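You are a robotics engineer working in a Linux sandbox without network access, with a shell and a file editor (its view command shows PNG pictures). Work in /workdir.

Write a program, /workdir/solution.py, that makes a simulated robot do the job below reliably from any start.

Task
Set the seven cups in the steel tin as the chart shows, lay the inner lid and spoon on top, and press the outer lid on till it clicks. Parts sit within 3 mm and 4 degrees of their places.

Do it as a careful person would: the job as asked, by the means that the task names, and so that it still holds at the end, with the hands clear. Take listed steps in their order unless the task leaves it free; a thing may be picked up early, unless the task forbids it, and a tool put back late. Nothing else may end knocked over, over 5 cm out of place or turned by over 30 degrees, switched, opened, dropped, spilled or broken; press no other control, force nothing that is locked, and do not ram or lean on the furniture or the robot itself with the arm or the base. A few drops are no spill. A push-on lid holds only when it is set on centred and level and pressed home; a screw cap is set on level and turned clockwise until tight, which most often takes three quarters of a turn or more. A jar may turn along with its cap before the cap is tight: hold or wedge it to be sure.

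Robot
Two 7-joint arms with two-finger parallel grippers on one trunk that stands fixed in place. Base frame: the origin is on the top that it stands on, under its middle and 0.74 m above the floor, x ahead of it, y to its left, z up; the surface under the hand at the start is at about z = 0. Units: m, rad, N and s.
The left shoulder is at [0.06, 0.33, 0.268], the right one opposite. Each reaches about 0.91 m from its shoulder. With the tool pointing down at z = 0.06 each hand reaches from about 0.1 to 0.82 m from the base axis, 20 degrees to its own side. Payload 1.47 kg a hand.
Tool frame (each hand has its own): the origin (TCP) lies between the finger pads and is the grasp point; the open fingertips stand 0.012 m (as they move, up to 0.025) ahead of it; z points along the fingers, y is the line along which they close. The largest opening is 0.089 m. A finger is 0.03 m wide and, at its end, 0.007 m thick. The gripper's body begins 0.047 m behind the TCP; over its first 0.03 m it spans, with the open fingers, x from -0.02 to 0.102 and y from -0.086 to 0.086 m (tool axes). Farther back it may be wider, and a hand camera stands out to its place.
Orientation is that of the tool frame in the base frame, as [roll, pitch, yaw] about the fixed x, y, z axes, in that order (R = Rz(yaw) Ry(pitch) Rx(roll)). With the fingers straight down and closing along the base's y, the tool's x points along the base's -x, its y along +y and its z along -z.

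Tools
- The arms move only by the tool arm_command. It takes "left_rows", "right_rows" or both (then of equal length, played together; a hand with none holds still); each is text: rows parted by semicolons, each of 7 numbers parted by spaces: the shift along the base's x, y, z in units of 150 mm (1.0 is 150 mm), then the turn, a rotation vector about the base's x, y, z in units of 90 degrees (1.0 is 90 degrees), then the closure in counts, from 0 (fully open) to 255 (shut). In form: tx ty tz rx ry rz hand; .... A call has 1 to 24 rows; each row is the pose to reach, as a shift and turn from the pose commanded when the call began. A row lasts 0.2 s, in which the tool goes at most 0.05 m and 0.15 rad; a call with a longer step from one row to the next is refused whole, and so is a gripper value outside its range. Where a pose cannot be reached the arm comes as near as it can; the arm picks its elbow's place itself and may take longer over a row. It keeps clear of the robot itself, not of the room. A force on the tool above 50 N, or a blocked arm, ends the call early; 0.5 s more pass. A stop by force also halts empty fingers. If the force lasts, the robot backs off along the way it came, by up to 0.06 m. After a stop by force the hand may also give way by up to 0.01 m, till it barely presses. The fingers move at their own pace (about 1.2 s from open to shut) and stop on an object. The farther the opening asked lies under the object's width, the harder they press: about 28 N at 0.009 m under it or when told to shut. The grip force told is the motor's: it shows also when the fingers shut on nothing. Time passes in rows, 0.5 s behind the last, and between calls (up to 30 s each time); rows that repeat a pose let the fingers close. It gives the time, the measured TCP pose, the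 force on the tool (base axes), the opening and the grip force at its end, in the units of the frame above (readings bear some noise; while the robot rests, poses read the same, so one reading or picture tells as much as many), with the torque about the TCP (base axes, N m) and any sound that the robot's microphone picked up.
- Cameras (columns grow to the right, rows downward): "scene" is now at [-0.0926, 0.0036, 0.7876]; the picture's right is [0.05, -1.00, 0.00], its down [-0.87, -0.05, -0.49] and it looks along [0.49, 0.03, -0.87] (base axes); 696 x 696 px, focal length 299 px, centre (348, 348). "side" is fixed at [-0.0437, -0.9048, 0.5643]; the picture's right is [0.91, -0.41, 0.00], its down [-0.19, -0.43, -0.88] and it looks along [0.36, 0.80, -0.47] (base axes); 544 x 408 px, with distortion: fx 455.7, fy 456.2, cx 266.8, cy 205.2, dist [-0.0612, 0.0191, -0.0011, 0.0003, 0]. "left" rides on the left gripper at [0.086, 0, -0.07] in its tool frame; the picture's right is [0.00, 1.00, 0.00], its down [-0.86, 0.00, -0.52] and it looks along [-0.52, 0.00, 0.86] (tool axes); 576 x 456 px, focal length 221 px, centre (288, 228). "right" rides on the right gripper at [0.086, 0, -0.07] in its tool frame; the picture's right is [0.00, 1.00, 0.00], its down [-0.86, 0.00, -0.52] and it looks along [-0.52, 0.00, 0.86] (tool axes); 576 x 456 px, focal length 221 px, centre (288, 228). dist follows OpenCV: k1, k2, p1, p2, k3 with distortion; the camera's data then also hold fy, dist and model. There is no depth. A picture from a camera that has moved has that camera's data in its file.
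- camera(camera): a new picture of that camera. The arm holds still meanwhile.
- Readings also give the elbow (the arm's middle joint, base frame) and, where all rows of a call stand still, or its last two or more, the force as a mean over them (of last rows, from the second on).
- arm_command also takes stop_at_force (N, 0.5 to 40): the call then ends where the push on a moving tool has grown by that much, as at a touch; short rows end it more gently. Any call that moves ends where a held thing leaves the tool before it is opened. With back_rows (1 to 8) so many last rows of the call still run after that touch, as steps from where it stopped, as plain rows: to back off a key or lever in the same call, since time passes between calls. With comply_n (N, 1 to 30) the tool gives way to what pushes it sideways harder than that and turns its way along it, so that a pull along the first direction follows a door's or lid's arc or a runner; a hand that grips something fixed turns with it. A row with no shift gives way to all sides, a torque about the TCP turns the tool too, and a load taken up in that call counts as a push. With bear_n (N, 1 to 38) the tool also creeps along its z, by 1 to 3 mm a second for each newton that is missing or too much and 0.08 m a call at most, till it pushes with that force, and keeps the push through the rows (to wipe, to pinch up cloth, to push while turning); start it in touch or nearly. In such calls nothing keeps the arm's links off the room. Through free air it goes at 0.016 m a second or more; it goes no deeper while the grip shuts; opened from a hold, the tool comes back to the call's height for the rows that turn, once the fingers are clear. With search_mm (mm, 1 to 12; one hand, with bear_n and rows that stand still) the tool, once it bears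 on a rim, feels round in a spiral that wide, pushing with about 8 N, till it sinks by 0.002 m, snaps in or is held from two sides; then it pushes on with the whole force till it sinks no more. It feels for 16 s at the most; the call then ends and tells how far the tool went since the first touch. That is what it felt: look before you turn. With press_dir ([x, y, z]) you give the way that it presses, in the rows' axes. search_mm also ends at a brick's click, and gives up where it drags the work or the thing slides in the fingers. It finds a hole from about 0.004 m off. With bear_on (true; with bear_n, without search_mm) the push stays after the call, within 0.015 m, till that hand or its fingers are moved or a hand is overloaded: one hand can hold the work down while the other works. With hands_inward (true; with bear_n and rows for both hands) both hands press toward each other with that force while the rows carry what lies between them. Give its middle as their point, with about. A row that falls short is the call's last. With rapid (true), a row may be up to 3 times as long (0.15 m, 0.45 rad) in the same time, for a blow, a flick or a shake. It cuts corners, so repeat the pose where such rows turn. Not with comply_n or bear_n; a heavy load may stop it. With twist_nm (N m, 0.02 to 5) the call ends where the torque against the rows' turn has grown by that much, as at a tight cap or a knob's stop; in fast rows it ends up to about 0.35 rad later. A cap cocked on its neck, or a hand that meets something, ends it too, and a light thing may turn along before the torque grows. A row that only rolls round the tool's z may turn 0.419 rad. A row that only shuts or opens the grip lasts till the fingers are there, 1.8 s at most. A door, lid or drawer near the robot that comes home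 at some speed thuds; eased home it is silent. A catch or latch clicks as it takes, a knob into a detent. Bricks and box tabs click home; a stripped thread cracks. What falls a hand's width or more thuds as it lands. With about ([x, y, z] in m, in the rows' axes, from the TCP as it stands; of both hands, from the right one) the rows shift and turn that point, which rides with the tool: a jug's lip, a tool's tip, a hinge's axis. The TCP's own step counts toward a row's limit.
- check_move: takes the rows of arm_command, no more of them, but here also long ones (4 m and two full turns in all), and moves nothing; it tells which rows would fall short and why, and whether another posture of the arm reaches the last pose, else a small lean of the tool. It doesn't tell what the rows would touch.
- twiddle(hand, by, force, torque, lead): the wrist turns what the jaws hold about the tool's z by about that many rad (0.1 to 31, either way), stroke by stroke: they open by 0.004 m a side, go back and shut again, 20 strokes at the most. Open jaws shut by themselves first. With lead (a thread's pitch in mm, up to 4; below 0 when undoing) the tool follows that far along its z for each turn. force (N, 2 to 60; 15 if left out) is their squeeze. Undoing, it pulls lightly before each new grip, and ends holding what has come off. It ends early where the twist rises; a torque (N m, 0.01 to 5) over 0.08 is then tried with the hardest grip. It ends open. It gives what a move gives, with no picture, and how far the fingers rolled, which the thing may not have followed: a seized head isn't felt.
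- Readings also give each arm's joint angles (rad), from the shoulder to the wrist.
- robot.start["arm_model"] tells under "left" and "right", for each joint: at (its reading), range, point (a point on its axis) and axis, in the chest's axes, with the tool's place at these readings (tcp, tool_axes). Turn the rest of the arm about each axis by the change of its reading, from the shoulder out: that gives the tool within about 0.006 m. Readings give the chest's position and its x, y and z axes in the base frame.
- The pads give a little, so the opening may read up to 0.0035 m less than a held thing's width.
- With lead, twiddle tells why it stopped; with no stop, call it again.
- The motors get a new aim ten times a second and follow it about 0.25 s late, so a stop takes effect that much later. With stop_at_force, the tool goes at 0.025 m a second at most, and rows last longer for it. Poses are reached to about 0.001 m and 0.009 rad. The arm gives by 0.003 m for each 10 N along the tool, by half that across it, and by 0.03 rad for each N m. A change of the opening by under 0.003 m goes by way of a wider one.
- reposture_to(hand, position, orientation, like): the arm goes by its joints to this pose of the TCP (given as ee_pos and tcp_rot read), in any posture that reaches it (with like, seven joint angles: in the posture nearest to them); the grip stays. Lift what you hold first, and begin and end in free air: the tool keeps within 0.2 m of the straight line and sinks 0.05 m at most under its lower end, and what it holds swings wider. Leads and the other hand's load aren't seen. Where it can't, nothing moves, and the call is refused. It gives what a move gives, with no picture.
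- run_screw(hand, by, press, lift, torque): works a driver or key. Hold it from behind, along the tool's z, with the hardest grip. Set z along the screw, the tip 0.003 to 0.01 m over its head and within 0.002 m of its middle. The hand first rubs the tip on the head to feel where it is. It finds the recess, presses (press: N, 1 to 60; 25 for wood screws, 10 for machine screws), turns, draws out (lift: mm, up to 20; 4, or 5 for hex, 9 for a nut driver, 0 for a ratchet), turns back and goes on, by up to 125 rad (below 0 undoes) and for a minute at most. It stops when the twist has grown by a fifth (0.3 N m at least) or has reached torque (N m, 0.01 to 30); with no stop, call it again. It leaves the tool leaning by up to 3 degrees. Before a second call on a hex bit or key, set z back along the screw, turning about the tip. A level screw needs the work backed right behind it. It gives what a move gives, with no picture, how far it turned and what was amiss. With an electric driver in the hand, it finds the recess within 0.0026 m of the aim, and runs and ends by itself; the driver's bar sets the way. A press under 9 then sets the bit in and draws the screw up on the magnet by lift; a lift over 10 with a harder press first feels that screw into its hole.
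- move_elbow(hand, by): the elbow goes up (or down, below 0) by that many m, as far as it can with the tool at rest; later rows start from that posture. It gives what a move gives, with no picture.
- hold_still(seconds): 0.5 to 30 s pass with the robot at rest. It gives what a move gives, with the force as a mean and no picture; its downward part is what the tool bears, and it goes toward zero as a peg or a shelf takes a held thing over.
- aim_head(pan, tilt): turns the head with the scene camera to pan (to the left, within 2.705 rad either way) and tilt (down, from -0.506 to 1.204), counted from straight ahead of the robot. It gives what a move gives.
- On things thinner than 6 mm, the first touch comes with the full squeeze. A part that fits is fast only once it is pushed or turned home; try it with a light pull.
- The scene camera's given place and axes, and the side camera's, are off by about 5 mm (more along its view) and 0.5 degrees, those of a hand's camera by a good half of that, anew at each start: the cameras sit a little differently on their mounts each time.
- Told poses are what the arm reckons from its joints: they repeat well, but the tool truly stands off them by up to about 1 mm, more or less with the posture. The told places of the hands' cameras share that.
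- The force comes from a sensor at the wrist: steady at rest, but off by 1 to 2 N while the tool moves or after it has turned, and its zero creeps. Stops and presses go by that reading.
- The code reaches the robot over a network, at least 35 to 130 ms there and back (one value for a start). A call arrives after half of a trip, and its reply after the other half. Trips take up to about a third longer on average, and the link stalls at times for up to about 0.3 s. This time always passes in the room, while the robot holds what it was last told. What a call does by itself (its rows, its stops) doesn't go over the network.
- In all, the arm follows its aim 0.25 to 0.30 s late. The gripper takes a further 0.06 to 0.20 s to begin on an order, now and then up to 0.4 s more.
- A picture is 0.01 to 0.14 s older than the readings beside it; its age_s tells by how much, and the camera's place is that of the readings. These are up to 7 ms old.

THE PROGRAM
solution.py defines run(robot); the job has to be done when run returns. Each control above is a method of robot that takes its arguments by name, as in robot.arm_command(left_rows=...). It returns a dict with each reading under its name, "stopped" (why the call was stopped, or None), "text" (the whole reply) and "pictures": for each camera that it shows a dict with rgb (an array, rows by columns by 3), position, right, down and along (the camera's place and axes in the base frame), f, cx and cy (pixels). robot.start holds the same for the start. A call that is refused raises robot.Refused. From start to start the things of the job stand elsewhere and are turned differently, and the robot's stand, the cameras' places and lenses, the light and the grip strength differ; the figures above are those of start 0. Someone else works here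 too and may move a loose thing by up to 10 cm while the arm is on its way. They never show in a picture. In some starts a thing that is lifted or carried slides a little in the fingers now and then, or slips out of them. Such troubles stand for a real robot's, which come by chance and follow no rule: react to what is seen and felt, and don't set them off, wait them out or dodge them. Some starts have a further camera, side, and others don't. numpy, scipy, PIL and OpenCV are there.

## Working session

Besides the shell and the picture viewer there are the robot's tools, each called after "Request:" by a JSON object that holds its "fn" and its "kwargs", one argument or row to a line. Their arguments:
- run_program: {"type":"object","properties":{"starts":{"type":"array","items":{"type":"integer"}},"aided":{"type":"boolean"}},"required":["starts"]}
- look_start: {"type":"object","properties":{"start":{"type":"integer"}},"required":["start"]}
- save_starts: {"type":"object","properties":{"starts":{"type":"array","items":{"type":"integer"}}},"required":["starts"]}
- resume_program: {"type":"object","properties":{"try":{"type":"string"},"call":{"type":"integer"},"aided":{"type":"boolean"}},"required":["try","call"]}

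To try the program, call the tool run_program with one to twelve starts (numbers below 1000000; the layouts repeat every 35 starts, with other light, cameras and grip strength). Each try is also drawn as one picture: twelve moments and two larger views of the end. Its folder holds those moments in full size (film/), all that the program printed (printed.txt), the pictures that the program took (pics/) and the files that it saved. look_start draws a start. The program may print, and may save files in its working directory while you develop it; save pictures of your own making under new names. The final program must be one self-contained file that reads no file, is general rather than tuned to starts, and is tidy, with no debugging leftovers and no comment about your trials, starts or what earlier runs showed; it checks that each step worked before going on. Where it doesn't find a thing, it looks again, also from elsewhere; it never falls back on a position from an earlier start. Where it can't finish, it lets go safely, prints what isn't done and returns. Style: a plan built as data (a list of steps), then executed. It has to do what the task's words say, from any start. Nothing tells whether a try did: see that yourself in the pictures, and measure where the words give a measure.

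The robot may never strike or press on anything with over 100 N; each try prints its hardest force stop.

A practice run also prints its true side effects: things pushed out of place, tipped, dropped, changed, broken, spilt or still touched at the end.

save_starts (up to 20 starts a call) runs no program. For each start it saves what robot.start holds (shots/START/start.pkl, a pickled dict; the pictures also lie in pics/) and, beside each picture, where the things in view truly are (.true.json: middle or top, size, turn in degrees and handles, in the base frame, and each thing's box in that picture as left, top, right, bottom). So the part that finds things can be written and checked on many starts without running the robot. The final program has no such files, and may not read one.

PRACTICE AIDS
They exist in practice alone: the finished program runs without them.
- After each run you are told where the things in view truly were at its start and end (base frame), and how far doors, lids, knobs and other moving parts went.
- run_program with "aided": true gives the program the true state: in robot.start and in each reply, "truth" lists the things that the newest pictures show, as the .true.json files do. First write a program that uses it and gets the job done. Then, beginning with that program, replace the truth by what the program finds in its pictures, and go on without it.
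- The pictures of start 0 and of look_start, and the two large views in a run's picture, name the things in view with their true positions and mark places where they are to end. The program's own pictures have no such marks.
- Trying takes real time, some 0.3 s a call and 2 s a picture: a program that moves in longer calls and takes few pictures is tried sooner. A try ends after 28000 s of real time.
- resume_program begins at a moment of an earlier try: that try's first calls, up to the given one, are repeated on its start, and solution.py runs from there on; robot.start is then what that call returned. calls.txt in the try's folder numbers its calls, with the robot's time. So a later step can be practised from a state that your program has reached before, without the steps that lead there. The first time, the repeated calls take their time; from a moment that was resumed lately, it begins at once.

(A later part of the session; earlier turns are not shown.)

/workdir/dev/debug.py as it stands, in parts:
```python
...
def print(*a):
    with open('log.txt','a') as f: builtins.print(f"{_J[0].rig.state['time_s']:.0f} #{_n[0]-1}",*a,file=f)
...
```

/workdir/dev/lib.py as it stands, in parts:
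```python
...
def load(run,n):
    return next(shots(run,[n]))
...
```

```bash
cd /workdir/dev; cat src/6_job.py
```

```text
# ---------------------------------------------------------------- the job

ALL_YAWS = np.radians(np.arange(0, 360, 7.5))
LEANS = (0, 0.15, -0.15, 0.3, -0.3, 0.45, -0.45, 0.6, -0.6, 0.75)
SPOON_TURNS = np.array([0, 0.25, -0.25, 0.5, -0.5])
SLACK = 0.018           # how much wider than a part the fingers come down round it
TIGHT_SLACK = 0.007     # the same inside the tin
RIM_OPENING = 0.035     # at which the corners of the fingertips rest on a cup's rim
TIPPING = 0.75          # a cup that is tipped this far from lying falls on its foot
ROUNDS = 12             # of looking and carrying, at most, for each step


def opening_for(part, foot):
    return SHAPES[part].width + (TIGHT_SLACK if foot[2] > 0 else SLACK)


def short_of(wanted, lengths):
    return np.clip(wanted - lengths, 0, None)


class Job(Scout):
    """Carries the parts to their places."""

    def __init__(self, robot):
        super().__init__(robot)
        self.troubles = Counter()   # (hand, part, lean) -> extra cost, for having gone wrong
        self.laid = []              # the steps whose parts are in the tin

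    # -- choosing hand and grip

    def place_of(self, step):
        axes = unit(np.array([self.up, self.up + np.pi / 2]))
        return lifted(self.table.feet["tin"][:2] + step.offset @ axes, step.height)

    def holds(self, hand, part, foot, hold, yaws, lean, extra=0.0):
        """(cost, pose) of the ways to hold the part at that place, the best first."""
        poses = grip_poses(part, foot, hold, yaws, lean)
        approach = np.stack([at_height(poses, z) for z in np.linspace(poses[0, 2], HOVER_Z, 6)])
        opening = opening_for(part, foot)
        gap = self.table.clearance(hand, approach, opening, [part, *self.packed]).min(0)
        points, radii = hand_at(poses, opening)
        other_arm = (np.linalg.norm(points[..., :2] - BASES[OTHER[hand]], axis=-1) - radii).min(-1)
        reach, _, _, roll, _ = to_polar(hand, poses).T
        usable = in_reach(hand, approach).all(0) & (gap > 0.002) & (np.abs(roll) < 2.65)
        cost = (extra + self.troubles[hand, part, lean] + abs(lean) + reach + 0.02 * roll**4
                + 40 * short_of(0.17, other_arm) + 100 * short_of(0.237, wrist_place(hand, poses)[0])
                + 60 * short_of(0.02, gap) + 400 * short_of(0.008, gap))
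        return [(cost[k], poses[k]) for k in np.argsort(cost) if usable[k]]

    def final_moves(self, step):
        """Moves that end in the part's place; picks is empty where it has to be fetched first."""
        part, foot, place = step.part, self.table.feet[step.part], self.place_of(step)
        if part == "spoon":     # its handle stays on the camera's side of the fingers
            yaws = [([self.table.spoon_yaw + turn], [self.up - np.pi / 2 + turn], 2 * abs(turn))
                    for turn in SPOON_TURNS]
        elif any(step.offset):  # the fingers close along the ring
            along_ring = self.up + np.arctan2(*step.offset[::-1]) + np.array([0, np.pi])
            yaws = [(along_ring if foot[2] > 0 else ALL_YAWS, along_ring, 0)]
        else:
            yaws = [(ALL_YAWS, ALL_YAWS, 0)]
        for hand, lean, (pick_yaws, put_yaws, extra) in product(BASES, LEANS[:3], yaws):
            puts = self.holds(hand, part, place, step.hold, put_yaws, lean,
                              extra + 15 * abs(lean) + 0.3 * (hand != self.hand))
            if puts:
                yield Move(hand, step.hold, self.holds(hand, part, foot, step.hold, pick_yaws, lean), puts)

    def relay_moves(self, part, finals):
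        """Moves to free spots from which a final move can go on, with a leaning hand if need be."""
        hold, foot = SHAPES[part].hold, self.table.feet[part]
        free = self.table.free_spots(part, foot)
        yaws = [(ALL_YAWS, ALL_YAWS[::3])]
        if part == "spoon":
            yaws = [(self.table.spoon_yaw + flip + SPOON_TURNS, self.up - np.pi / 2 + flip + SPOON_TURNS)
                    for flip in (0, np.pi)]
        for hand, lean, (pick_yaws, put_yaws) in product(BASES, LEANS, yaws):
            picks = self.holds(hand, part, foot, hold, pick_yaws, lean)
            for last in BASES if picks else ():
                near = (spot for spot in free
                        if max(np.linalg.norm(spot[:2] - BASES[arm]) for arm in (hand, last)) < 0.62)
                for spot in islice(near, 0, 9, 4):
                    puts = self.holds(hand, part, spot, hold, put_yaws, lean)
                    yield from (Move(hand, hold, picks, puts, spot, Move(last, final.hold, [], final.puts))
                                for final in finals if puts and final.hand == last)

    def moves(self, step):
        """All moves for a step, the safest first."""
        finals = list(self.final_moves(step))
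        direct = sorted((move for move in finals if move.picks), key=lambda move: move.cost)
        yield from (move for move in direct if move.cost < 2.2)
        yield from sorted([*direct, *self.relay_moves(step.part, finals)], key=lambda move: move.cost)

    def reachable(self, hand, ways):
        """Whether the arm can come to one of these poses; ways is cut down till that is its first."""
        self.work_with(hand)
        while ways and self.route(hand, at_height(ways[0][1], HOVER_Z), ways[0][1]) is None:
            ways[:] = [way for way in ways if abs(wrap(way[1][3] - ways[0][1][3])) > 0.35]
        return bool(ways)

    def choose(self, step):
        for move in self.moves(step):
            needs = [(move.then.hand, move.then.puts)] if move.then else []
            needs += [(move.hand, move.puts), (move.hand, move.picks)]
            if all(ways for _, ways in needs) and all(self.reachable(*need) for need in needs):
                ends = [at_height(ways[0][1], CARRY_Z + move.hold) for ways in (move.picks, move.puts)]
                carries = self.table.clear_paths(move.hand, *ends, SHAPES[step.part].width, Load(step.part, move.hold))
                if next(carries, None) is not None:
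                    return move
        raise Setback(f"no hand can take the {step.part} to its place")

    # -- handling

    def grip_at(self, part, hold, planned, turn):
        """The planned grip, moved to where the part is now known to stand."""
        foot = self.table.feet[part]
        yaw = self.table.spoon_yaw - turn if part == "spoon" else planned[3]
        ways = self.holds(self.hand, part, foot, hold, [yaw], planned[4])
        if not ways or np.linalg.norm((ways[0][1] - planned)[:2]) > 0.03 or abs(wrap(yaw - planned[3])) > 0.35:
            raise Setback(f"the {part} needs another grip where it stands")
        return ways[0][1]

    def pick(self, part, move):
        hand, rig, shape = self.hand, self.rig, SHAPES[part]
        hold, (_, planned) = move.hold, move.picks[0]
        rig.opening[hand] = opening_for(part, self.table.feet[part])
        turn = self.table.spoon_yaw - planned[3]
        self.travel(hand, at_height(planned, HOVER_Z), then=planned)
        view = rig.look(hand)
        self.note(view)
        self.measure(view, part)
        grip = self.grip_at(part, hold, planned, turn)
        above = min(self.table.feet[part][2] + shape.top + 0.04, HOVER_Z - 0.02)
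        rig.move(hand, at_height(grip, above + 0.02), 0.02)
        rig.move(hand, at_height(grip, above), 0.01)
        self.measure(rig.look(hand), part)
        self.take(part, self.grip_at(part, hold, grip, turn))
        position, axes = rig.frame(hand)
        self.load = Load(part, hold, (self.table.feet[part] - position) @ axes * (1, 0, 1), turn, rig.pose(hand)[4])
        if move.spot is None:
            self.held(rig.look(hand), self.table.feet[part][2])
        self.lift()

    def take(self, part, grip):
        if self.rig.feel(self.hand, grip):
            raise Blocked(f"the fingers met something beside the {part}")
        self.rig.set_opening(self.hand, 0)
        if abs(self.rig.width(self.hand) - SHAPES[part].width) > 0.004:
            raise Setback(f"the fingers did not close on the {part}")

    def lift(self):
        self.rig.move(self.hand, self.rig.pose(self.hand) + [0, 0, 0.01, 0, 0], 0.005)
        self.rise(CARRY_Z + self.load.hold)
        self.check_grip()

    def check_grip(self):
        if self.rig.width(self.hand) < SHAPES[self.load.part].width - 0.008:
            raise Setback(f"the {self.load.part} has slipped out")

    def held(self, view, height=None):
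        """Foot and yaw of the load, which may have slid; height is that of its foot if it stands."""
        self.check_grip()
        load, shape = self.load, SHAPES[self.load.part]
        upright = np.r_[self.rig.pose(self.hand)[:4], load.lean]
        position, axes, hand_yaw = upright[:3], tool_axes(upright), upright[3]
        guess, yaw = position + axes @ load.grasp, hand_yaw + load.turn
        if height is None:      # the load tips with the hand
            view = view.turned(axes @ self.rig.frame(self.hand)[1].T, position)
        else:
            guess[2] = height
        if load.part == "spoon":
            foot, yaw, share = fit_spoon(view, guess, yaw, height_known=True)
            if height is None and np.linalg.norm(foot - guess) > 0.0012:
                foot, yaw, share = fit_spoon(view, guess, yaw, height_known=False)
        elif height is None:
            foot, share = fit_held(view, load.part, guess)
        else:
            rim = find_rim(view, load.part, guess + (0, 0, shape.rim), shape.edge, 0.011, 0.001)
            foot, share = rim.middle - (0, 0, shape.rim), rim.share
        if share < 0.5:
            raise Setback(f"the {load.part} sits askew in the fingers")
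        load.grasp, load.turn = (foot - position) @ axes, yaw - hand_yaw
        return foot, yaw

    def release(self, foot):
        part, pose = self.load.part, self.rig.pose(self.hand)
        if part not in self.packed:
            self.rig.move(self.hand, pose + [0, 0, 0.001, 0, 0])
        self.rig.set_opening(self.hand, SHAPES[part].width + TIGHT_SLACK)
        self.table.put(part, foot, 0.02, pose[3] + self.load.turn)
        self.load = None
        self.rise(HOVER_Z)

    def set_down(self, pose, spot):
        """Stand the load on the table."""
        hand, rig = self.hand, self.rig
        self.travel(hand, at_height(pose, CARRY_Z + self.load.hold))
        self.check_grip()
        rig.feel(hand, pose - [0, 0, 0.015, 0, 0])
        self.check_grip()
        if rig.pose(hand)[2] > pose[2] + 0.03:
            self.table.shunned.append((spot[:2], 0.15))
            raise Setback(f"something is in the way under the {self.load.part}")
        self.release(spot)
        self.note(rig.look(hand))

    def aim(self, step):
        """The pose at the present height that has the load right over its place, and the load's height."""
        view = self.rig.look(self.hand)
        foot, yaw = self.held(view)
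        if "lid" not in step.part:
            self.measure(view, "tin")
        pose = self.rig.pose(self.hand)
        pose[:2] += (self.place_of(step) - foot)[:2]
        if step.part == "spoon":
            pose[3] += wrap(self.up - np.pi / 2 - yaw)
        pose[4] = self.load.lean
        return pose, foot[2]

    def lower(self, step, pose):
        """Bring the load to its place and down till it touches; give how far above its place that is."""
        hand, rig = self.hand, self.rig
        self.travel(hand, at_height(pose, CARRY_Z + step.hold))
        off_the_rim = replace(step, offset=0.95 * np.array(step.offset))
        for _ in range(4):
            pose, height = self.aim(off_the_rim)
            miss = np.linalg.norm(pose[:2] - rig.pose(hand)[:2])
            rig.move(hand, pose)
            if miss < 0.003:
                break
        entry = SHAPES["tin"].top + 0.004 if "lid" in step.part else 0.048
        for _ in range(3):
            if rig.feel(hand, at_height(pose, pose[2] - height + entry)):
                break
            pose, height = self.aim(step)
            rig.move(hand, pose - [0, 0, 0.002, 0, 0])
            touched = rig.feel(hand, at_height(pose, pose[2] - height + step.height - 0.008))
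            self.check_grip()
            gap = rig.pose(hand)[2] - (pose[2] - height) - step.height
            if touched and -0.005 < gap < step.gap:
                return gap
            self.rise(pose[2] - height + entry + 0.005)
        raise Setback(f"the {step.part} did not go down into its place")

    def clicks_under(self, *forces):
        """Bear down on the load with one force after the other; tell whether it clicked."""
        for force in forces:
            self.rig.stay(self.hand, rows=8, bear_n=force)
            if any(sound in str(self.rig.state.get("heard")) for sound in ("snap", "click")):
                return True
            self.check_grip()
        return False

    def press_home(self, gap):
        """Press the outer lid, now this far above its place, till it clicks."""
        hand, rig = self.hand, self.rig
        home = rig.pose(hand)[2] - gap
        above = at_height(rig.pose(hand), home + 0.012)
        clicked = self.clicks_under(6, 14)
        for _ in range(5):
            if clicked or rig.pose(hand)[2] < home + 0.003:
                break
            # The lid rides on the rim. The torque tells on which side, and it is shifted that way.
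            about_x, about_y, _ = rig.state[f"{hand}_wrist_torque"]
            above[:2] += 0.0015 * unit(np.arctan2(about_x, -about_y))
            self.rise(above[2])
            rig.move(hand, above)
            rig.feel(hand, at_height(above, home - 0.008))
            clicked = self.clicks_under(6, 14)
        if not (clicked or self.clicks_under(22, 30, 36)):
            raise Setback("the outer lid did not click")

    def carry(self, step):
        """Lower the part into its place and, still holding it, give its height above that place.

        Where no single grip will do, stand it on a spot on the way instead, and give None.
        """
        move = self.choose(step)
        (_, pick), (_, put) = move.picks[0], move.puts[0]
        if move.spot is None and "lid" in step.part:    # the lid will hide the tin
            self.travel(self.hand, at_height(put, HOVER_Z))
            self.measure(self.rig.look(self.hand), "tin")
        try:
            self.pick(step.part, move)
            if move.spot is not None:
                return self.set_down(put, move.spot)
            if "tin" not in self.table.feet:
                raise Setback("the tin has gone")
            return self.lower(step, put)
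        except Setback as setback:
            self.troubles[move.hand, step.part, pick[4]] += 1 if isinstance(setback, Blocked) else 0.3
            raise

    def slide(self, step, miss):
        """Shift a cup that stands this far off its place, by bearing lightly on its rim."""
        moves = sorted(self.final_moves(step), key=lambda move: move.puts[0][0])
        move = next((move for move in moves if self.reachable(move.hand, move.puts)), None)
        if move is None:
            raise Setback(f"no hand can reach the {step.part}")
        hand, rig, pose = move.hand, self.rig, move.puts[0][1]
        rig.opening[hand] = RIM_OPENING
        self.travel(hand, at_height(pose, HOVER_Z), then=pose)
        self.measure(rig.look(hand), "tin")
        pose = grip_poses(step.part, self.place_of(step) + miss, CUP.top + 0.024, [pose[3]], pose[4])[0]
        rig.move(hand, at_height(pose, HOVER_Z - 0.03))
        rig.move(hand, pose + [0, 0, 0.01, 0, 0], 0.01)
        if not rig.feel(hand, pose - [0, 0, 0.008, 0, 0]) or abs(rig.pose(hand)[2] - pose[2]) > 0.005:
            raise Setback(f"the fingertips did not come to rest on the {step.part}")
        rig.stay(hand, rows=3, bear_n=5)
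        rig.command(hand, line(rig.pose(hand), rig.pose(hand) - np.r_[miss, 0, 0], 0.0007), bear_n=5)
        self.rise(HOVER_Z)

    def misfit(self, step):
        """How far the part, as last measured, is from its place; 1 is the most that will do."""
        miss, turn = self.table.feet[step.part] - self.place_of(step), 0
        if step.part == "spoon":    # its middle counts, not its bowl
            turn = wrap(self.table.spoon_yaw - self.up + np.pi / 2)
            miss += lifted(0.0225 * turn * unit(self.up), 0)
        return max(np.linalg.norm(miss) / 0.003, abs(turn) / 0.04)

    def views_into_tin(self):
        """Views from above the tin, from one side after another. The tin is measured in each."""
        for hand, roll in product((self.hand, OTHER[self.hand]), (0, 1.5)):
            self.work_with(hand)
            self.rig.opening[hand] = WIDE_OPEN
            reach, bearing, *_ = to_polar(hand, np.r_[self.table.feet["tin"], 0, 0])
            if self.visit(hand, (max(reach, 0.24), bearing, HOVER_Z, roll, 0)):
                view = self.rig.look(hand)
                self.measure(view, "tin")
                yield view

    # -- the actions of the plan: each takes one go at its step and tells whether the step is done

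    def lay(self, step, leeway):
        hemmed_in = step.hold == BRIM_HOLD      # it cannot be gripped again, and is left to tidy
        if self.misfit(step) < (3 if hemmed_in else leeway):
            self.packed.add(step.part)
            self.laid.append(step)
            return True
        if self.carry(step) is not None:
            self.release(self.place_of(step))
            view = self.rig.look(self.hand)
            self.measure(view, "tin")
            self.measure(view, step.part)
        return False

    def tidy(self, _, leeway):
        """Measure all the cups once more, for a later one may have pushed them, and slide the worst back."""
        misses = {}
        for view in self.views_into_tin():
            for cup in self.laid:
                with suppress(Setback):
                    self.measure(view, cup.part)
                    misses[cup.part] = self.misfit(cup), self.table.feet[cup.part] - self.place_of(cup), cup
                self.table.put(cup.part, self.place_of(cup), 0.003)
            if len(misses) == len(self.laid):
                break
        if not misses:
            raise Setback("no cup shows in the tin")
        misfit, miss, cup = max(misses.values(), key=lambda found: found[0])
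        if misfit >= leeway:
            self.slide(cup, miss)
        return misfit < leeway

    def close(self, step, _):
        gap = self.carry(step)
        if gap is None:
            return False
        self.press_home(gap)
        self.packed.add(step.part)
        self.release(self.place_of(step))
        self.measure(self.rig.look(self.hand), step.part)
        return True

    # -- setbacks

    def set_aside(self, lean):
        """Stand the load on a free spot nearby, or else where it came from."""
        hand, part = self.hand, self.load.part
        for spot in [*self.table.free_spots(part, self.rig.pose(hand))[:24:3], self.table.feet[part]]:
            ways = self.holds(hand, part, spot, self.load.hold, ALL_YAWS, lean)
            if self.reachable(hand, ways):
                return self.set_down(ways[0][1], spot)
        raise Setback(f"nowhere to stand the {part}")

    def stand_up(self, part, foot, axis):
        """Lift a cup that lies on its side, and let it go tipped so far that it falls on its foot."""
        grips = ((hand, self.holds(hand, part, foot, CUP.hold, [axis, axis + np.pi], 0))
                 for hand in (self.hand, OTHER[self.hand]))
        grip = next((ways[0][1] for hand, ways in grips if ways and self.reachable(hand, ways)), None)
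        if grip is None:
            raise Setback(f"no hand can take the {part} where it lies")
        hand, rig = self.hand, self.rig
        rig.opening[hand] = opening_for(part, foot)
        self.travel(hand, at_height(grip, HOVER_Z), then=grip)
        rig.move(hand, at_height(grip, 0.1))
        self.take(part, grip)
        self.table.put(part, foot, 0.02)
        self.load = Load(part, CUP.hold)
        self.lift()
        position, axes = rig.frame(hand)
        middle = position + (CUP.hold - CUP.radius) * axes[:, 2]
        self.set_aside(-TIPPING if shows_mouth(rig.look(hand), part, middle, axes) else TIPPING)

    def let_go(self):
        """Get the hand up and empty; what it holds is stood on the table."""
        hand, rig, load = self.hand, self.rig, self.load
        if load and rig.width(hand) > SHAPES[load.part].width - 0.008 and rig.opening[hand] == 0:
            self.rise(CARRY_Z + load.hold)
            self.look_about()
            return self.set_aside(rig.pose(hand)[4])
        if load:
            del self.table.feet[load.part]
            self.load = None
        if rig.opening[hand] == 0:
            rig.set_opening(hand, min(rig.width(hand) + TIGHT_SLACK, WIDE_OPEN))
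        self.rise(HOVER_Z)

    def located(self, step):
        return step.part in self.table.feet and "tin" in self.table.feet

    def look_round_tin(self, step):
        """Look whether the part has come to lie in the tin, or has toppled off its rim."""
        self.table.feet.pop(step.part, None)
        views = []
        for view in self.views_into_tin():
            views.append(view)
            for sighting in find_in_tin(view, step.part, self.table.feet["tin"], step.height):
                self.table.put(step.part, sighting.foot, 0.01, sighting.yaw)
                with suppress(Setback):
                    return self.measure(view, step.part)
        if step.part in SPICES and (toppled := self.find_toppled(step.part, views)):
            self.stand_up(step.part, *toppled)

    def recover(self, step):
        """Empty the hand and look for the part and the tin; tell whether both are found."""
        feet = self.table.feet
        self.let_go()
        self.look_about()
        if self.search(lambda: "tin" in feet) and (step.part not in feet or feet[step.part][2] > 0):
            self.look_round_tin(step)
        return "tin" in feet and self.search(lambda: self.located(step))

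    def perform(self, step):
        """Do one step, trying again after setbacks; tell whether it is done."""
        upset = False
        for leeway in np.linspace(0.72, 1, ROUNDS):
            try:
                if (upset or not self.located(step)) and not self.recover(step):
                    return False
                upset = False
                self.table.feet.update((laid.part, self.place_of(laid)) for laid in self.laid)
                if getattr(self, step.action)(step, leeway):
                    return True
            except Setback as setback:
                print(f"{step.action} {step.part}: {setback}")
                if step.part in self.packed:    # the lid has clicked all the same
                    return True
                upset = True
        return False


def make_plan(chart):
    """The steps in the leaflet's order. chart lists the middle cup, then the ring anticlockwise from the top."""
    ring = [(spice, tuple(RING * unit(k * np.pi / 3))) for k, spice in enumerate(chart[1:])]
    return [
        Step("lay", chart[0], (0, 0), 0.004, CUP.hold),
        *(Step("lay", spice, offset, 0.004, CUP.hold) for spice, offset in ring[0::2]),
        *(Step("lay", spice, offset, 0.004, BRIM_HOLD, gap=0.013) for spice, offset in ring[1::2]),
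        Step("tidy", "tin"),
        Step("lay", "inner lid", (0, 0), 0.040, SHAPES["inner lid"].hold),
        Step("lay", "spoon", (-0.049, 0.0225), 0.043, SHAPES["spoon"].hold),
        Step("close", "outer lid", (0, 0), 0.053, SHAPES["outer lid"].hold, gap=0.012),
    ]


def run(robot):
    job = Job(robot)
    try:
        job.survey()
    except Setback as setback:
        print(f"Nothing is packed: {setback}")
        return
    plan = make_plan(job.chart)
    while plan and job.perform(plan[0]):
        plan.pop(0)
    with suppress(Setback):
        job.let_go()
        job.park(job.hand)
    if plan:
        print("Not done:", ", ".join(f"{step.action} {step.part}" for step in plan))
```

```bash
cd /workdir/runs/050_start264; ls | head -50; cat printed.txt | cut -c1-260 | head -80
```

```text
calls.txt
film
film.png
log.txt
pics
printed.txt
shot_000.pkl
shot_001.pkl
shot_002.pkl
shot_003.pkl
shot_004.pkl
shot_005.pkl
shot_006.pkl
shot_007.pkl
shot_008.pkl
shot_009.pkl
shot_010.pkl
shot_011.pkl
shot_012.pkl
shot_013.pkl
shot_014.pkl
shot_015.pkl
shot_016.pkl
shot_017.pkl
shot_018.pkl
shot_019.pkl
shot_020.pkl
shot_021.pkl
shot_022.pkl
shot_023.pkl
shot_024.pkl
shot_025.pkl
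shot_026.pkl
shot_027.pkl
shot_028.pkl
shot_029.pkl
shot_030.pkl
shot_031.pkl
shot_032.pkl
shot_033.pkl
shot_034.pkl
shot_035.pkl
shot_036.pkl
shot_037.pkl
shot_038.pkl
shot_039.pkl
shot_040.pkl
shot_041.pkl
shot_042.pkl
shot_043.pkl
```

```bash
cd /workdir/runs/050_start264; cut -c1-220 calls.txt | sed -n 1,200p | awk 'NR>60' | head -120
```

```text
61 93.9 s arm_command
62 95.1 s hold_still
63 95.2 s camera
64 97.1 s arm_command
65 98.4 s arm_command
66 99.5 s hold_still
67 99.7 s camera
68 103.0 s arm_command
69 104.9 s arm_command
70 106.1 s hold_still
71 106.2 s camera
72 107.5 s arm_command
73 109.2 s arm_command
74 109.4 s check_move
75 112.8 s arm_command
76 114.0 s arm_command
77 115.1 s arm_command
78 116.2 s hold_still
79 116.4 s camera
80 118.2 s hold_still
81 118.3 s camera
82 119.0 s check_move
83 120.6 s arm_command
84 121.8 s hold_still
85 122.0 s camera
86 122.8 s check_move
87 127.3 s arm_command
88 128.9 s reposture_to
89 129.1 s check_move
90 129.2 s check_move
91 129.3 s check_move
92 134.8 s arm_command
93 136.3 s arm_command
94 137.5 s hold_still
95 137.7 s camera
96 139.4 s arm_command
97 140.6 s arm_command
98 141.7 s hold_still
99 141.9 s camera
100 145.3 s arm_command
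101 147.3 s arm_command
102 148.4 s hold_still
103 148.6 s camera
104 149.9 s arm_command
105 151.6 s arm_command
106 151.7 s check_move
107 154.8 s arm_command
108 156.0 s hold_still
109 156.1 s camera
110 157.4 s arm_command
111 158.5 s arm_command
112 159.7 s hold_still
113 159.8 s camera
114 161.5 s hold_still
115 161.6 s camera
116 162.4 s check_move
117 163.8 s arm_command
118 165.0 s hold_still
119 165.2 s camera
120 165.9 s check_move
121 166.1 s check_move
122 166.2 s check_move
123 167.7 s arm_command
124 168.9 s hold_still
125 169.0 s camera
126 170.8 s arm_command
127 172.1 s arm_command
128 173.3 s hold_still
129 173.4 s camera
130 176.8 s arm_command
131 178.8 s arm_command
132 179.9 s hold_still
133 180.0 s camera
134 181.3 s arm_command
135 183.0 s arm_command
136 183.2 s check_move
137 184.7 s arm_command
138 185.8 s hold_still
139 186.0 s camera
140 186.9 s arm_command
141 189.9 s arm_command
142 191.1 s hold_still
143 191.2 s camera
144 192.2 s arm_command
145 196.1 s arm_command
146 197.0 s arm_command
147 198.3 s arm_command
148 200.5 s arm_command
149 201.6 s hold_still
150 201.8 s camera
151 202.4 s check_move
152 202.6 s check_move
153 202.7 s check_move
154 202.9 s check_move
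155 206.2 s arm_command
156 207.3 s hold_still
157 207.5 s camera
158 209.3 s arm_command
159 210.6 s arm_command
160 211.7 s hold_still
161 211.9 s camera
162 215.9 s arm_command
163 217.9 s arm_command
164 219.1 s arm_command
165 220.8 s arm_command
166 220.9 s check_move
167 225.2 s arm_command
168 230.7 s arm_command
169 232.3 s arm_command
170 233.2 s arm_command
171 234.4 s arm_command
172 236.5 s arm_command
173 237.7 s hold_still
174 237.8 s camera
175 239.0 s check_move
176 239.2 s check_move
177 239.3 s check_move
178 240.8 s arm_command
179 241.9 s hold_still
180 242.1 s camera
```

```bash
cd /workdir/dev; cat debug.py
```

```text
# ======== development only ========
import pickle, time, inspect, builtins, traceback
np.set_printoptions(precision=1, suppress=True, linewidth=170)
NAMES={'steel spice tin':'tin','inner lid':'inner lid','outer lid':'outer lid','brass spoon':'spoon','mustard seed cup':'mustard',**{s+' cup':s for s in SPICES}}
_n=[0]; _J=[None]; _last={}
def print(*a):
    with open('log.txt','a') as f: builtins.print(f"{_J[0].rig.state['time_s']:.0f} #{_n[0]-1}",*a,file=f)
def _foot(t):
    f=np.array([*t['centre'][:2],t['foot_top_z'][0]])
    if t['name']=='brass spoon': f[:2]-=0.0225*unit(np.radians(t['yaw']))
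    return f
_init=Job.__init__
def _i(self,robot): _init(self,robot); _J[0]=self
Job.__init__=_i
_view=Rig.view
def _v(self,reply,camera):
    v=_view(self,reply,camera); J=_J[0]
    r=dict(pictures={camera:dict(reply['pictures'][camera])},truth=reply.get('truth',[]),state={k:x for k,x in self.state.items() if k not in('pictures','text','truth')},
           load=J.load and (J.load.part,J.load.hold),where=inspect.stack()[2].function,packed=list(J.packed),up=J.up,mount=self.mounts[camera],feet=dict(J.table.feet))
    r['pictures'][camera]['jpg']=cv2.imencode('.jpg',r['pictures'][camera].pop('rgb'),[1,97,cv2.IMWRITE_JPEG_SAMPLING_FACTOR,cv2.IMWRITE_JPEG_SAMPLING_FACTOR_444])[1]
    pickle.dump(r,open(f"shot_{_n[0]:03d}.pkl",'wb')); _n[0]+=1
    v.T={NAMES[t['name']]:t for t in r['truth'] if t['name'] in NAMES}
    for p,t in v.T.items():
        f=_foot(t)
        if not(J.load and J.load.part==p) and p in _last and (np.linalg.norm(f-_last[p])>.004 or t['tilt']>2): print('MOVED',p,_last[p]*1000,f*1000,t['tilt'])
        _last[p]=f
    if J.load: _last.pop(J.load.part,None)
    return v
Rig.view=_v
_fr=find_rim; _rim=[None]
def find_rim(*a): _rim[0]=_fr(*a); return _rim[0]
_fs=fit_spoon
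def fit_spoon(*a,**k): r=_fs(*a,**k); _rim[0]=Rim(None,0,r[2],None); return r
_fk=find_knob
def find_knob(*a): r=_fk(*a); _rim[0]=Rim(None,0,r[1],None); return r
_fm=fit_mount
def fit_mount(views,rims): r=_fm(views,rims); print('mount',r[0]*1000,round(r[2],2),[round(float(x.share),2) for x in rims]); return r
_measure=Scout.measure
def _m(self,view,part):
    try: _measure(self,view,part)
    finally: print('  measure',part,'share',_rim[0] and round(float(_rim[0].share),2),'err',(self.table.feet[part]-_foot(view.T[part]))*1000 if part in view.T and part in self.table.feet else None)
Scout.measure=_m
_held=Job.held
def _h(self,view,height=None):
    g=self.load.grasp.copy(); r=None; p=self.load.part
    try: r=_held(self,view,height); return r
    finally:
        d=(self.load.grasp-g)*1000
        print('  held',p,'share',round(float(_rim[0].share),2),'change',d,'SLID' if height is None and np.linalg.norm(d)>2 else '','err',((r[0]-_foot(view.T[p]))*1000,view.T[p]['tilt']) if p in view.T and r else None)
Job.held=_h
_choose=Job.choose
def _c(self,step):
    m=_choose(self,step); print('move',step.part,m.hand,'cost',round(m.cost,1),'lean',m.picks[0][1][4],'RELAY' if m.then else ''); return m
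Job.choose=_c
_feel=Rig.feel
def _f(self,hand,goal):
    t=_feel(self,hand,goal)
    if t: print('  touch at',round((self.pose(hand)[2]-goal[2])*1000-8,1),str(self.state['stopped'])[:50])
    return t
Rig.feel=_f
_ip=Job.misfit
def _p(self,step):
    m=_ip(self,step); f=self.table.feet[step.part]
    if f[2]>0: print('result' if step.part not in self.packed else 'check',step.part,'OK' if m<.74 else 'OFF',(f-self.place_of(step))[:2]*1000,'true',((_last[step.part]-_last['tin']-self.place_of(step)+self.table.feet['tin'])[:2]*1000) if step.part in _last and 'tin' in _last else None,round(m,2))
    return m
Job.misfit=_p
_cf=Rig.can_follow
def _can(self,hand,path,then=None):
    ok=_cf(self,hand,path,then)
    if not ok: print('      no',hand,to_polar(hand,path[-1])*100)
    return ok
Rig.can_follow=_can
_sv=Scout.survey
def _s(self):
    try: _sv(self)
    finally: print('survey',self.chart,round(np.degrees(self.up),1),{p:round(float(np.linalg.norm(f-_last[p]))*1000) for p,f in self.table.feet.items() if p in _last},set(SHAPES)-set(self.table.feet))
Scout.survey=_s
_run=run
def run(robot):
    t=time.time()
    try: _run(robot)
    except Exception: print(traceback.format_exc()[-1500:]); builtins.print('EXC')
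    print('real',round(time.time()-t))
_call=Rig.call
def _cl(self,control,**a):
    _call(self,control,**a); s=self.state
    if 'bear_n' in a: print('press',a['bear_n'],'search' if 'search_mm' in a else '',s.get('heard'),max(abs(s[h+'_wrist_force'][2]) for h in BASES),str(s['stopped'])[:60])
    elif s['stopped'] and 'stop_at_force' not in a and 'held thing' not in s['stopped']: print('STOP',s['stopped'][:100])
Rig.call=_cl
```

```bash
cd /workdir/runs/050_start264; cut -c1-230 log.txt | head -120; cat printed.txt | cut -c1-300
```

```text
52 #10 mount [-2.2  2.8  0.   5.5 -2.  -1.1] 0.26 [1.03, 1.04, 1.02, 1.01]
52 #10 mount [-2.2  2.9  0.   5.9 -2.1 -1.1] 0.26 [1.02, 1.04, 1.02, 1.01]
84 #14 mount [ 0.3  0.2  2.4  4.  -1.1 -0.4] 0.26 [1.07, 1.05, 1.05, 1.05]
84 #14 mount [ 0.3  0.2  2.4  4.  -1.1 -0.4] 0.27 [1.07, 1.05, 1.05, 1.05]
88 #15 survey ['turmeric', 'chili', 'salt', 'cumin', 'cardamom', 'mustard', 'coriander'] -44.6 {'cumin': 1, 'salt': 2, 'cardamom': 2, 'coriander': 4, 'inner lid': 5, 'mustard': 4, 'chili': 4, 'tin': 1, 'turmeric': 5, 'outer lid': 
88 #15 move turmeric right cost 1.1 lean 0.0 
95 #16   measure turmeric share 1.0 err [-0.1  0.8  0. ]
100 #17   measure turmeric share 0.96 err [-0.5  0.4  0. ]
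106 #18   held turmeric share 1.42 change [ 0.3 -0.5  0. ]  err (array([0.3, 0.8, 0. ]), 0)
113 #18 lay turmeric: stopped in row 9 (right hand): the held thing left the tool; the commanded pose is now the measured one
122 #21   measure tin share 1.08 err [-0.8  0.7  0. ]
122 #21   measure turmeric share 0.83 err [-0.4  2.9 -0. ]
122 #21 result turmeric OFF [-13.7 -23.8] true [-14. -26.] 9.15
129 #21 STOP stopped (right hand): the arm was blocked (forearm on something outside); the commanded pose is now 
129 #21 move turmeric left cost 1.2 lean 0.0 
138 #22   measure turmeric share 0.79 err [-1.  -0.2 -0. ]
142 #23   measure turmeric share 0.78 err [-0.6  0.2 -0. ]
148 #24   held turmeric share 1.43 change [-1.1 -0.4 -0. ]  err (array([ 0.2,  1. , -0. ]), 0)
156 #25   held turmeric share 1.43 change [0. 0. 0.]  err None
156 #25 lay turmeric: the turmeric has slipped out
165 #28   measure tin share 1.12 err [ 0.3 -0.3  0. ]
165 #28   measure turmeric share 0.91 err [ 0.7 -0.5 -0. ]
165 #28 result turmeric OFF [-2.6 -4.2] true [-3. -4.] 1.66
165 #28 move turmeric left cost 1.3 lean 0.0 
169 #29   measure turmeric share 0.91 err [ 0.4 -0.5 -0. ]
173 #30   measure turmeric share 0.72 err [ 0.  -0.1 -0. ]
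180 #31   held turmeric share 1.18 change [-0.9 -0.5  0. ]  err (array([-0.7,  1.1, -0. ]), 0)
186 #32   held turmeric share 1.47 change [ 0.9  0.5 -0. ]  err (array([0. , 0.2, 0.6]), 0)
186 #32   measure tin share 0.88 err [-0.2 -0.3  0. ]
191 #33   held turmeric share 1.44 change [-0.1 -0.2  0. ]  err (array([ 0.1, -0.1,  0.1]), 0)
191 #33   measure tin share 0.96 err [-0.2 -0.1  0. ]
196 #33   touch at 0.0 stopped in row 16 (left hand): the force on the to
202 #34   measure tin share 1.01 err [ 0.2 -0.3  0. ]
202 #34   measure turmeric share 0.98 err [ 1.2  0.3 -0. ]
202 #34 result turmeric OK [ 0.1 -0.4] true [-1. -1.] 0.15
202 #34 move chili left cost 5.6 lean 0.45 RELAY
207 #35   measure chili share 1.0 err [1.4 0.4 0. ]
212 #36   measure chili share 0.95 err [1.4 0.6 0. ]
232 #36   touch at 6.9 stopped in row 5 (left hand): the force on the too
238 #37 MOVED chili [ 20. 183.   0.] [176. -50.   0.] 0
238 #37 move chili left cost 3.5 lean 0.0 
242 #38   measure chili share 1.0 err [0.7 0.1 0. ]
246 #39   measure chili share 0.93 err [0.2 0.5 0. ]
253 #40   held chili share 1.45 change [ 0.2 -0.5  0. ]  err (array([-0.4,  0.4,  0. ]), 0)
259 #41   held chili share 1.5 change [0.4 0.3 0. ]  err (array([ 0.4, -0.3, -0.1]), 0)
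259 #41   measure tin share 1.0 err [-0.1 -1.   0. ]
264 #42   held chili share 1.47 change [ 0.4 -0.   0. ]  err (array([ 0.9, -0.8,  0.6]), 1)
264 #42   measure tin share 1.34 err [ 0.  -0.9  0. ]
270 #42   touch at 0.1 stopped in row 16 (left hand): the force on the to
275 #43   measure tin share 0.94 err [ 0.1 -0.8  0. ]
275 #43   measure chili share 0.62 err [ 1.2 -0.2 -0. ]
275 #43 result chili OK [0.7 0.4] true [-0.4 -0.2] 0.27
284 #43 move cumin right cost 5.5 lean 0.45 RELAY
284 #43 lay cumin: row 1 steps farther than a row can; nothing moved
287 #45 move cumin right cost 6.0 lean 0.6 RELAY
287 #45 lay cumin: row 1 steps farther than a row can; nothing moved
292 #47 move cumin right cost 6.3 lean 0.75 RELAY
292 #47 lay cumin: row 1 steps farther than a row can; nothing moved
297 #49       no right [ 13.6 115.2  14.  212.  -60. ]
297 #49       no right [ 13.6 115.2  14.  212.  -60. ]
297 #49       no right [ 13.6 115.2  14.  212.  -60. ]
297 #49 move cumin right cost 6.4 lean -0.6 RELAY
297 #49 lay cumin: row 1 steps farther than a row can; nothing moved
303 #51 move cumin right cost 6.7 lean -0.45 RELAY
303 #51 lay cumin: row 1 steps farther than a row can; nothing moved
308 #53 move cumin right cost 7.7 lean 0.45 RELAY
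308 #53 lay cumin: row 1 steps farther than a row can; nothing moved
313 #55 lay cumin: no room to park the right hand
318 #57 lay cumin: no room to park the right hand
323 #59 lay cumin: no room to park the right hand
329 #61 lay cumin: no room to park the right hand
334 #63 lay cumin: no room to park the right hand
340 #65 lay cumin: no room to park the right hand
345 #67 lay cumin: no room to park the right hand
350 #69 lay cumin: no room to park the right hand
356 #71 lay cumin: no room to park the right hand
361 #73 lay cumin: no room to park the right hand
366 #75 lay cumin: no room to park the right hand
371 #77 lay cumin: no room to park the right hand
376 #79 lay cumin: no room to park the right hand
381 #81 lay cumin: no room to park the right hand
386 #83 lay cumin: no room to park the right hand
392 #85 lay cumin: no room to park the right hand
396 #87 lay cumin: no room to park the right hand
402 #89 lay cumin: no room to park the right hand
407 #91 lay cumin: no room to park the right hand
412 #93 lay cumin: no room to park the right hand
417 #95 lay cumin: no room to park the right hand
423 #97 lay cumin: no room to park the right hand
428 #99 lay cumin: no room to park the right hand
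433 #101 lay cumin: no room to park the right hand
438 #103 lay cumin: no room to park the right hand
442 #105 lay cumin: no room to park the right hand
447 #107 lay cumin: no room to park the right hand
452 #109 lay cumin: no room to park the right hand
458 #111 lay cumin: no room to park the right hand
463 #113 lay cumin: no room to park the right hand
468 #115 lay cumin: no room to park the right hand
474 #117 lay cumin: no room to park the right hand
479 #119 lay cumin: no room to park the right hand
484 #121 lay cumin: no room to park the right hand
489 #123 lay cumin: no room to park the right hand
494 #125 lay cumin: no room to park the right hand
500 #127 lay cumin: no room to park the right hand
505 #129 lay cumin: no room to park the right hand
511 #131 lay cumin: no room to park the right hand
516 #133 lay cumin: no room to park the right hand
521 #135 lay cumin: no room to park the right hand
526 #137 lay cumin: no room to park the right hand
531 #139 lay cumin: no room to park the right hand
536 #141 lay cumin: no room to park the right hand
541 #143 lay cumin: no room to park the right hand
546 #145 lay cumin: no room to park the right hand
551 #147 lay cumin: no room to park the right hand
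556 #149 lay cumin: no room to park the right hand
560 #151 lay cumin: no room to park the right hand
566 #153 lay cumin: no room to park the right hand
571 #155 lay cumin: no room to park the right hand
576 #157 lay cumin: no room to park the right hand
582 #159 lay cumin: no room to park the right hand
```

```bash
cd /workdir/dev; cat > st.py <<'E'
import pickle,sys,numpy as np
np.set_printoptions(precision=3,suppress=True,linewidth=200)
run=sys.argv[1]
for n in sys.argv[2:]:
    r=pickle.load(open(f'../runs/{run}/shot_{int(n):03d}.pkl','rb')); s=r['state']
    print(n,r['where'],list(r['pictures']),'t',round(s['time_s']),r['load'])
    for h in ('left','right'):
        print('   ',h,np.array(s[h+'_ee_pos']),np.array(s[h+'_tcp_rot']),'q',np.array(s[h+'_joint angles']),'elb',np.array(s[h+'_elbow']),'F',np.array(s[h+'_wrist_force']))
E
./py st.py 050_start264 17 18 19 20 21 22 23 24; cat src/1_head.py | sed -n 1,200p
```

```text
17 look ['right'] t 100 None
    left [0.184 0.773 0.239] [-3.14   0.002  1.295] q [-1.571 -0.037  0.269  2.047  0.009  1.131 -0.009] elb [0.074 0.37  0.563] F [ 0.4 -0.8  0.7]
    right [ 0.154 -0.113  0.075] [-3.141 -0.002  1.178] q [-1.412  0.682  2.41   3.007 -0.639  0.785  0.426] elb [ 0.119 -0.477  0.52 ] F [-0.5 -0.8  0.2]
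18 look ['right'] t 106 ('turmeric', 0.038)
    left [0.184 0.773 0.239] [-3.14   0.002  1.295] q [-1.571 -0.037  0.269  2.047  0.009  1.131 -0.009] elb [0.074 0.37  0.563] F [ 0.5 -0.8  0.6]
    right [ 0.154 -0.114  0.038] [-3.141 -0.002  1.178] q [-1.459  0.443  2.429  3.042 -0.599  0.522  0.374] elb [ 0.104 -0.415  0.55 ] F [-0.3 -0.3  0.1]
19 look ['right'] t 116 None
    left [0.184 0.773 0.239] [-3.14   0.002  1.295] q [-1.571 -0.037  0.269  2.047  0.009  1.131 -0.009] elb [0.074 0.37  0.563] F [ 0.3 -0.8  0.6]
    right [0.332 0.122 0.14 ] [3.14  0.004 1.046] q [-1.377 -0.407  2.327  1.923  0.356  0.965 -0.262] elb [ 0.069 -0.177  0.523] F [-0.1  0.  -0.6]
20 look ['scene'] t 118 None
    left [0.184 0.773 0.239] [-3.14   0.002  1.295] q [-1.571 -0.037  0.269  2.047  0.009  1.131 -0.009] elb [0.074 0.37  0.563] F [ 0.6 -1.   0.7]
    right [0.332 0.122 0.14 ] [3.14  0.004 1.046] q [-1.377 -0.407  2.327  1.923  0.356  0.965 -0.262] elb [ 0.069 -0.177  0.523] F [-0.2  0.  -0.5]
21 look ['right'] t 122 None
    left [0.184 0.773 0.239] [-3.14   0.002  1.295] q [-1.571 -0.037  0.269  2.047  0.009  1.131 -0.009] elb [0.074 0.37  0.563] F [ 0.4 -0.7  0.6]
    right [0.332 0.122 0.14 ] [-3.14   0.002  1.028] q [-1.372 -0.403  2.32   1.929  0.36   0.963 -0.25 ] elb [ 0.068 -0.177  0.523] F [ 0.3  0.1 -0.1]
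22 look ['left'] t 138 None
    left [0.318 0.098 0.139] [ 3.133  0.004 -2.093] q [-0.197 -0.45   0.92   2.581  0.452  0.906 -1.716] elb [-0.029  0.27   0.546] F [ 0.  -0.6  0.3]
    right [ 0.342 -0.334  0.356] [-2.938  0.167 -0.131] q [-2.1    0.881  2.395  2.136 -0.293  1.735  0.614] elb [-0.011 -0.522  0.484] F [ 0.  -0.6 -0.1]
23 look ['left'] t 142 None
    left [0.319 0.095 0.08 ] [-3.14   0.002 -2.093] q [-0.293 -0.246  1.072  2.653  0.363  0.641 -1.623] elb [0.028 0.272 0.558] F [ 0.2 -0.4  0.3]
    right [ 0.342 -0.334  0.356] [-2.938  0.167 -0.133] q [-2.1    0.881  2.395  2.136 -0.293  1.733  0.614] elb [-0.011 -0.522  0.484] F [ 0.1 -0.5 -0.2]
24 look ['left'] t 148 ('turmeric', 0.038)
    left [0.318 0.095 0.043] [ 3.138 -0.002 -2.094] q [-0.463 -0.01   1.204  2.681  0.026  0.466 -1.377] elb [0.096 0.293 0.561] F [0.  0.1 0. ]
    right [ 0.342 -0.334  0.356] [-2.938  0.167 -0.133] q [-2.098  0.881  2.395  2.136 -0.293  1.733  0.614] elb [-0.011 -0.522  0.484] F [ 0.3 -0.5 -0.2]
"""Pack the spice tin: seven cups as the chart shows, inner lid, spoon, outer lid.

Lengths are in metres and angles in radians, in the base frame. A pose of a hand
is (x, y, z, yaw, lean): yaw is the direction in which its camera sticks out, and
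a positive lean tips the wrist that way, so that the fingers always close level.
"""
from collections import Counter
from contextlib import suppress
from copy import copy
from dataclasses import dataclass, replace
from itertools import islice, product

import cv2
import numpy as np
from scipy.ndimage import gaussian_filter1d, maximum_filter, maximum_filter1d, median_filter
from scipy.optimize import least_squares, linear_sum_assignment
from scipy.spatial import Delaunay
from scipy.spatial.transform import Rotation


# ---------------------------------------------------------------- the kit

@dataclass(frozen=True)
class Shape:
    radius: float         # of the whole outline
    edge: float           # radius of the circle by which a camera finds it
    rim: float            # height of that circle above the part's foot
    top: float            # height of the whole part
    width: float = 0.0    # between the fingers
    hold: float = 0.0     # height of the TCP above the foot while it is held


CUP = Shape(radius=0.0285, edge=0.0284, rim=0.0355, top=0.036, width=0.057, hold=0.038)
SPICES = ("turmeric", "chili", "coriander", "mustard", "cardamom", "cumin", "salt")
SHAPES = {
    "tin": Shape(radius=0.0925, edge=0.0915, rim=0.0623, top=0.063),
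    "inner lid": Shape(radius=0.0875, edge=0.0878, rim=0.0056, top=0.019, width=0.0215, hold=0.0323),
    "outer lid": Shape(radius=0.097, edge=0.0935, rim=0.0126, top=0.035, width=0.030, hold=0.0394),
    "spoon": Shape(radius=0.0135, edge=0.0135, rim=0.013, top=0.013, width=0.027, hold=0.028),
    **dict.fromkeys(SPICES, CUP),
    "salt": replace(CUP, rim=0.0363),   # against white, only the very top of the rim shows
}
BRIM_HOLD = 0.0496      # a cup that goes in next to others is held by its brim
SPOON_LENGTH = 0.0585   # from the middle of the bowl to the end of the handle
RING = 0.0595           # from the middle of the tin to the middle of an outer cup
BOARD_LEAN = np.radians(30)


@dataclass
class Step:
    action: str                 # the method of Job that does it
    part: str
    offset: tuple = (0, 0)      # the part's place from the tin's middle: up and left on the chart
    height: float = 0.0         # of its foot in that place
    hold: float = 0.0           # height of the TCP above its foot
    gap: float = 0.004          # how far above that place the first touch may come


@dataclass
class Load:
    """A part in the fingers."""
    part: str
    hold: float                 # height of the TCP above its foot
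    grasp: np.ndarray = None    # its foot in the tool frame
    turn: float = 0.0           # from the hand's yaw to the spoon's handle
    lean: float = 0.0           # of the hand, when the part is upright


@dataclass
class Stand:
    """Something that stands at the back: a board, a carton or the wall."""
    foot: np.ndarray      # middle of its front edge on the table
    back: float           # direction from the front to the back
    length: float
    height: float
    lean: float = 0.0


@dataclass
class Move:
    """A way to carry a part. picks and puts list (cost, pose), the best first."""
    hand: str
    hold: float
    picks: list
    puts: list
    spot: np.ndarray = None     # a stop on the table, where the part cannot go straight to its place
    then: "Move" = None         # the move that goes on from there

    @property
    def cost(self):
        return sum(ways[0][0] for ways in (self.picks, self.puts) if ways) + (self.then.cost + 1 if self.then else 0)


class Setback(Exception):
    """A step has not worked as it should."""


class Blocked(Setback):
    """The arm could not go where it was meant to."""
```

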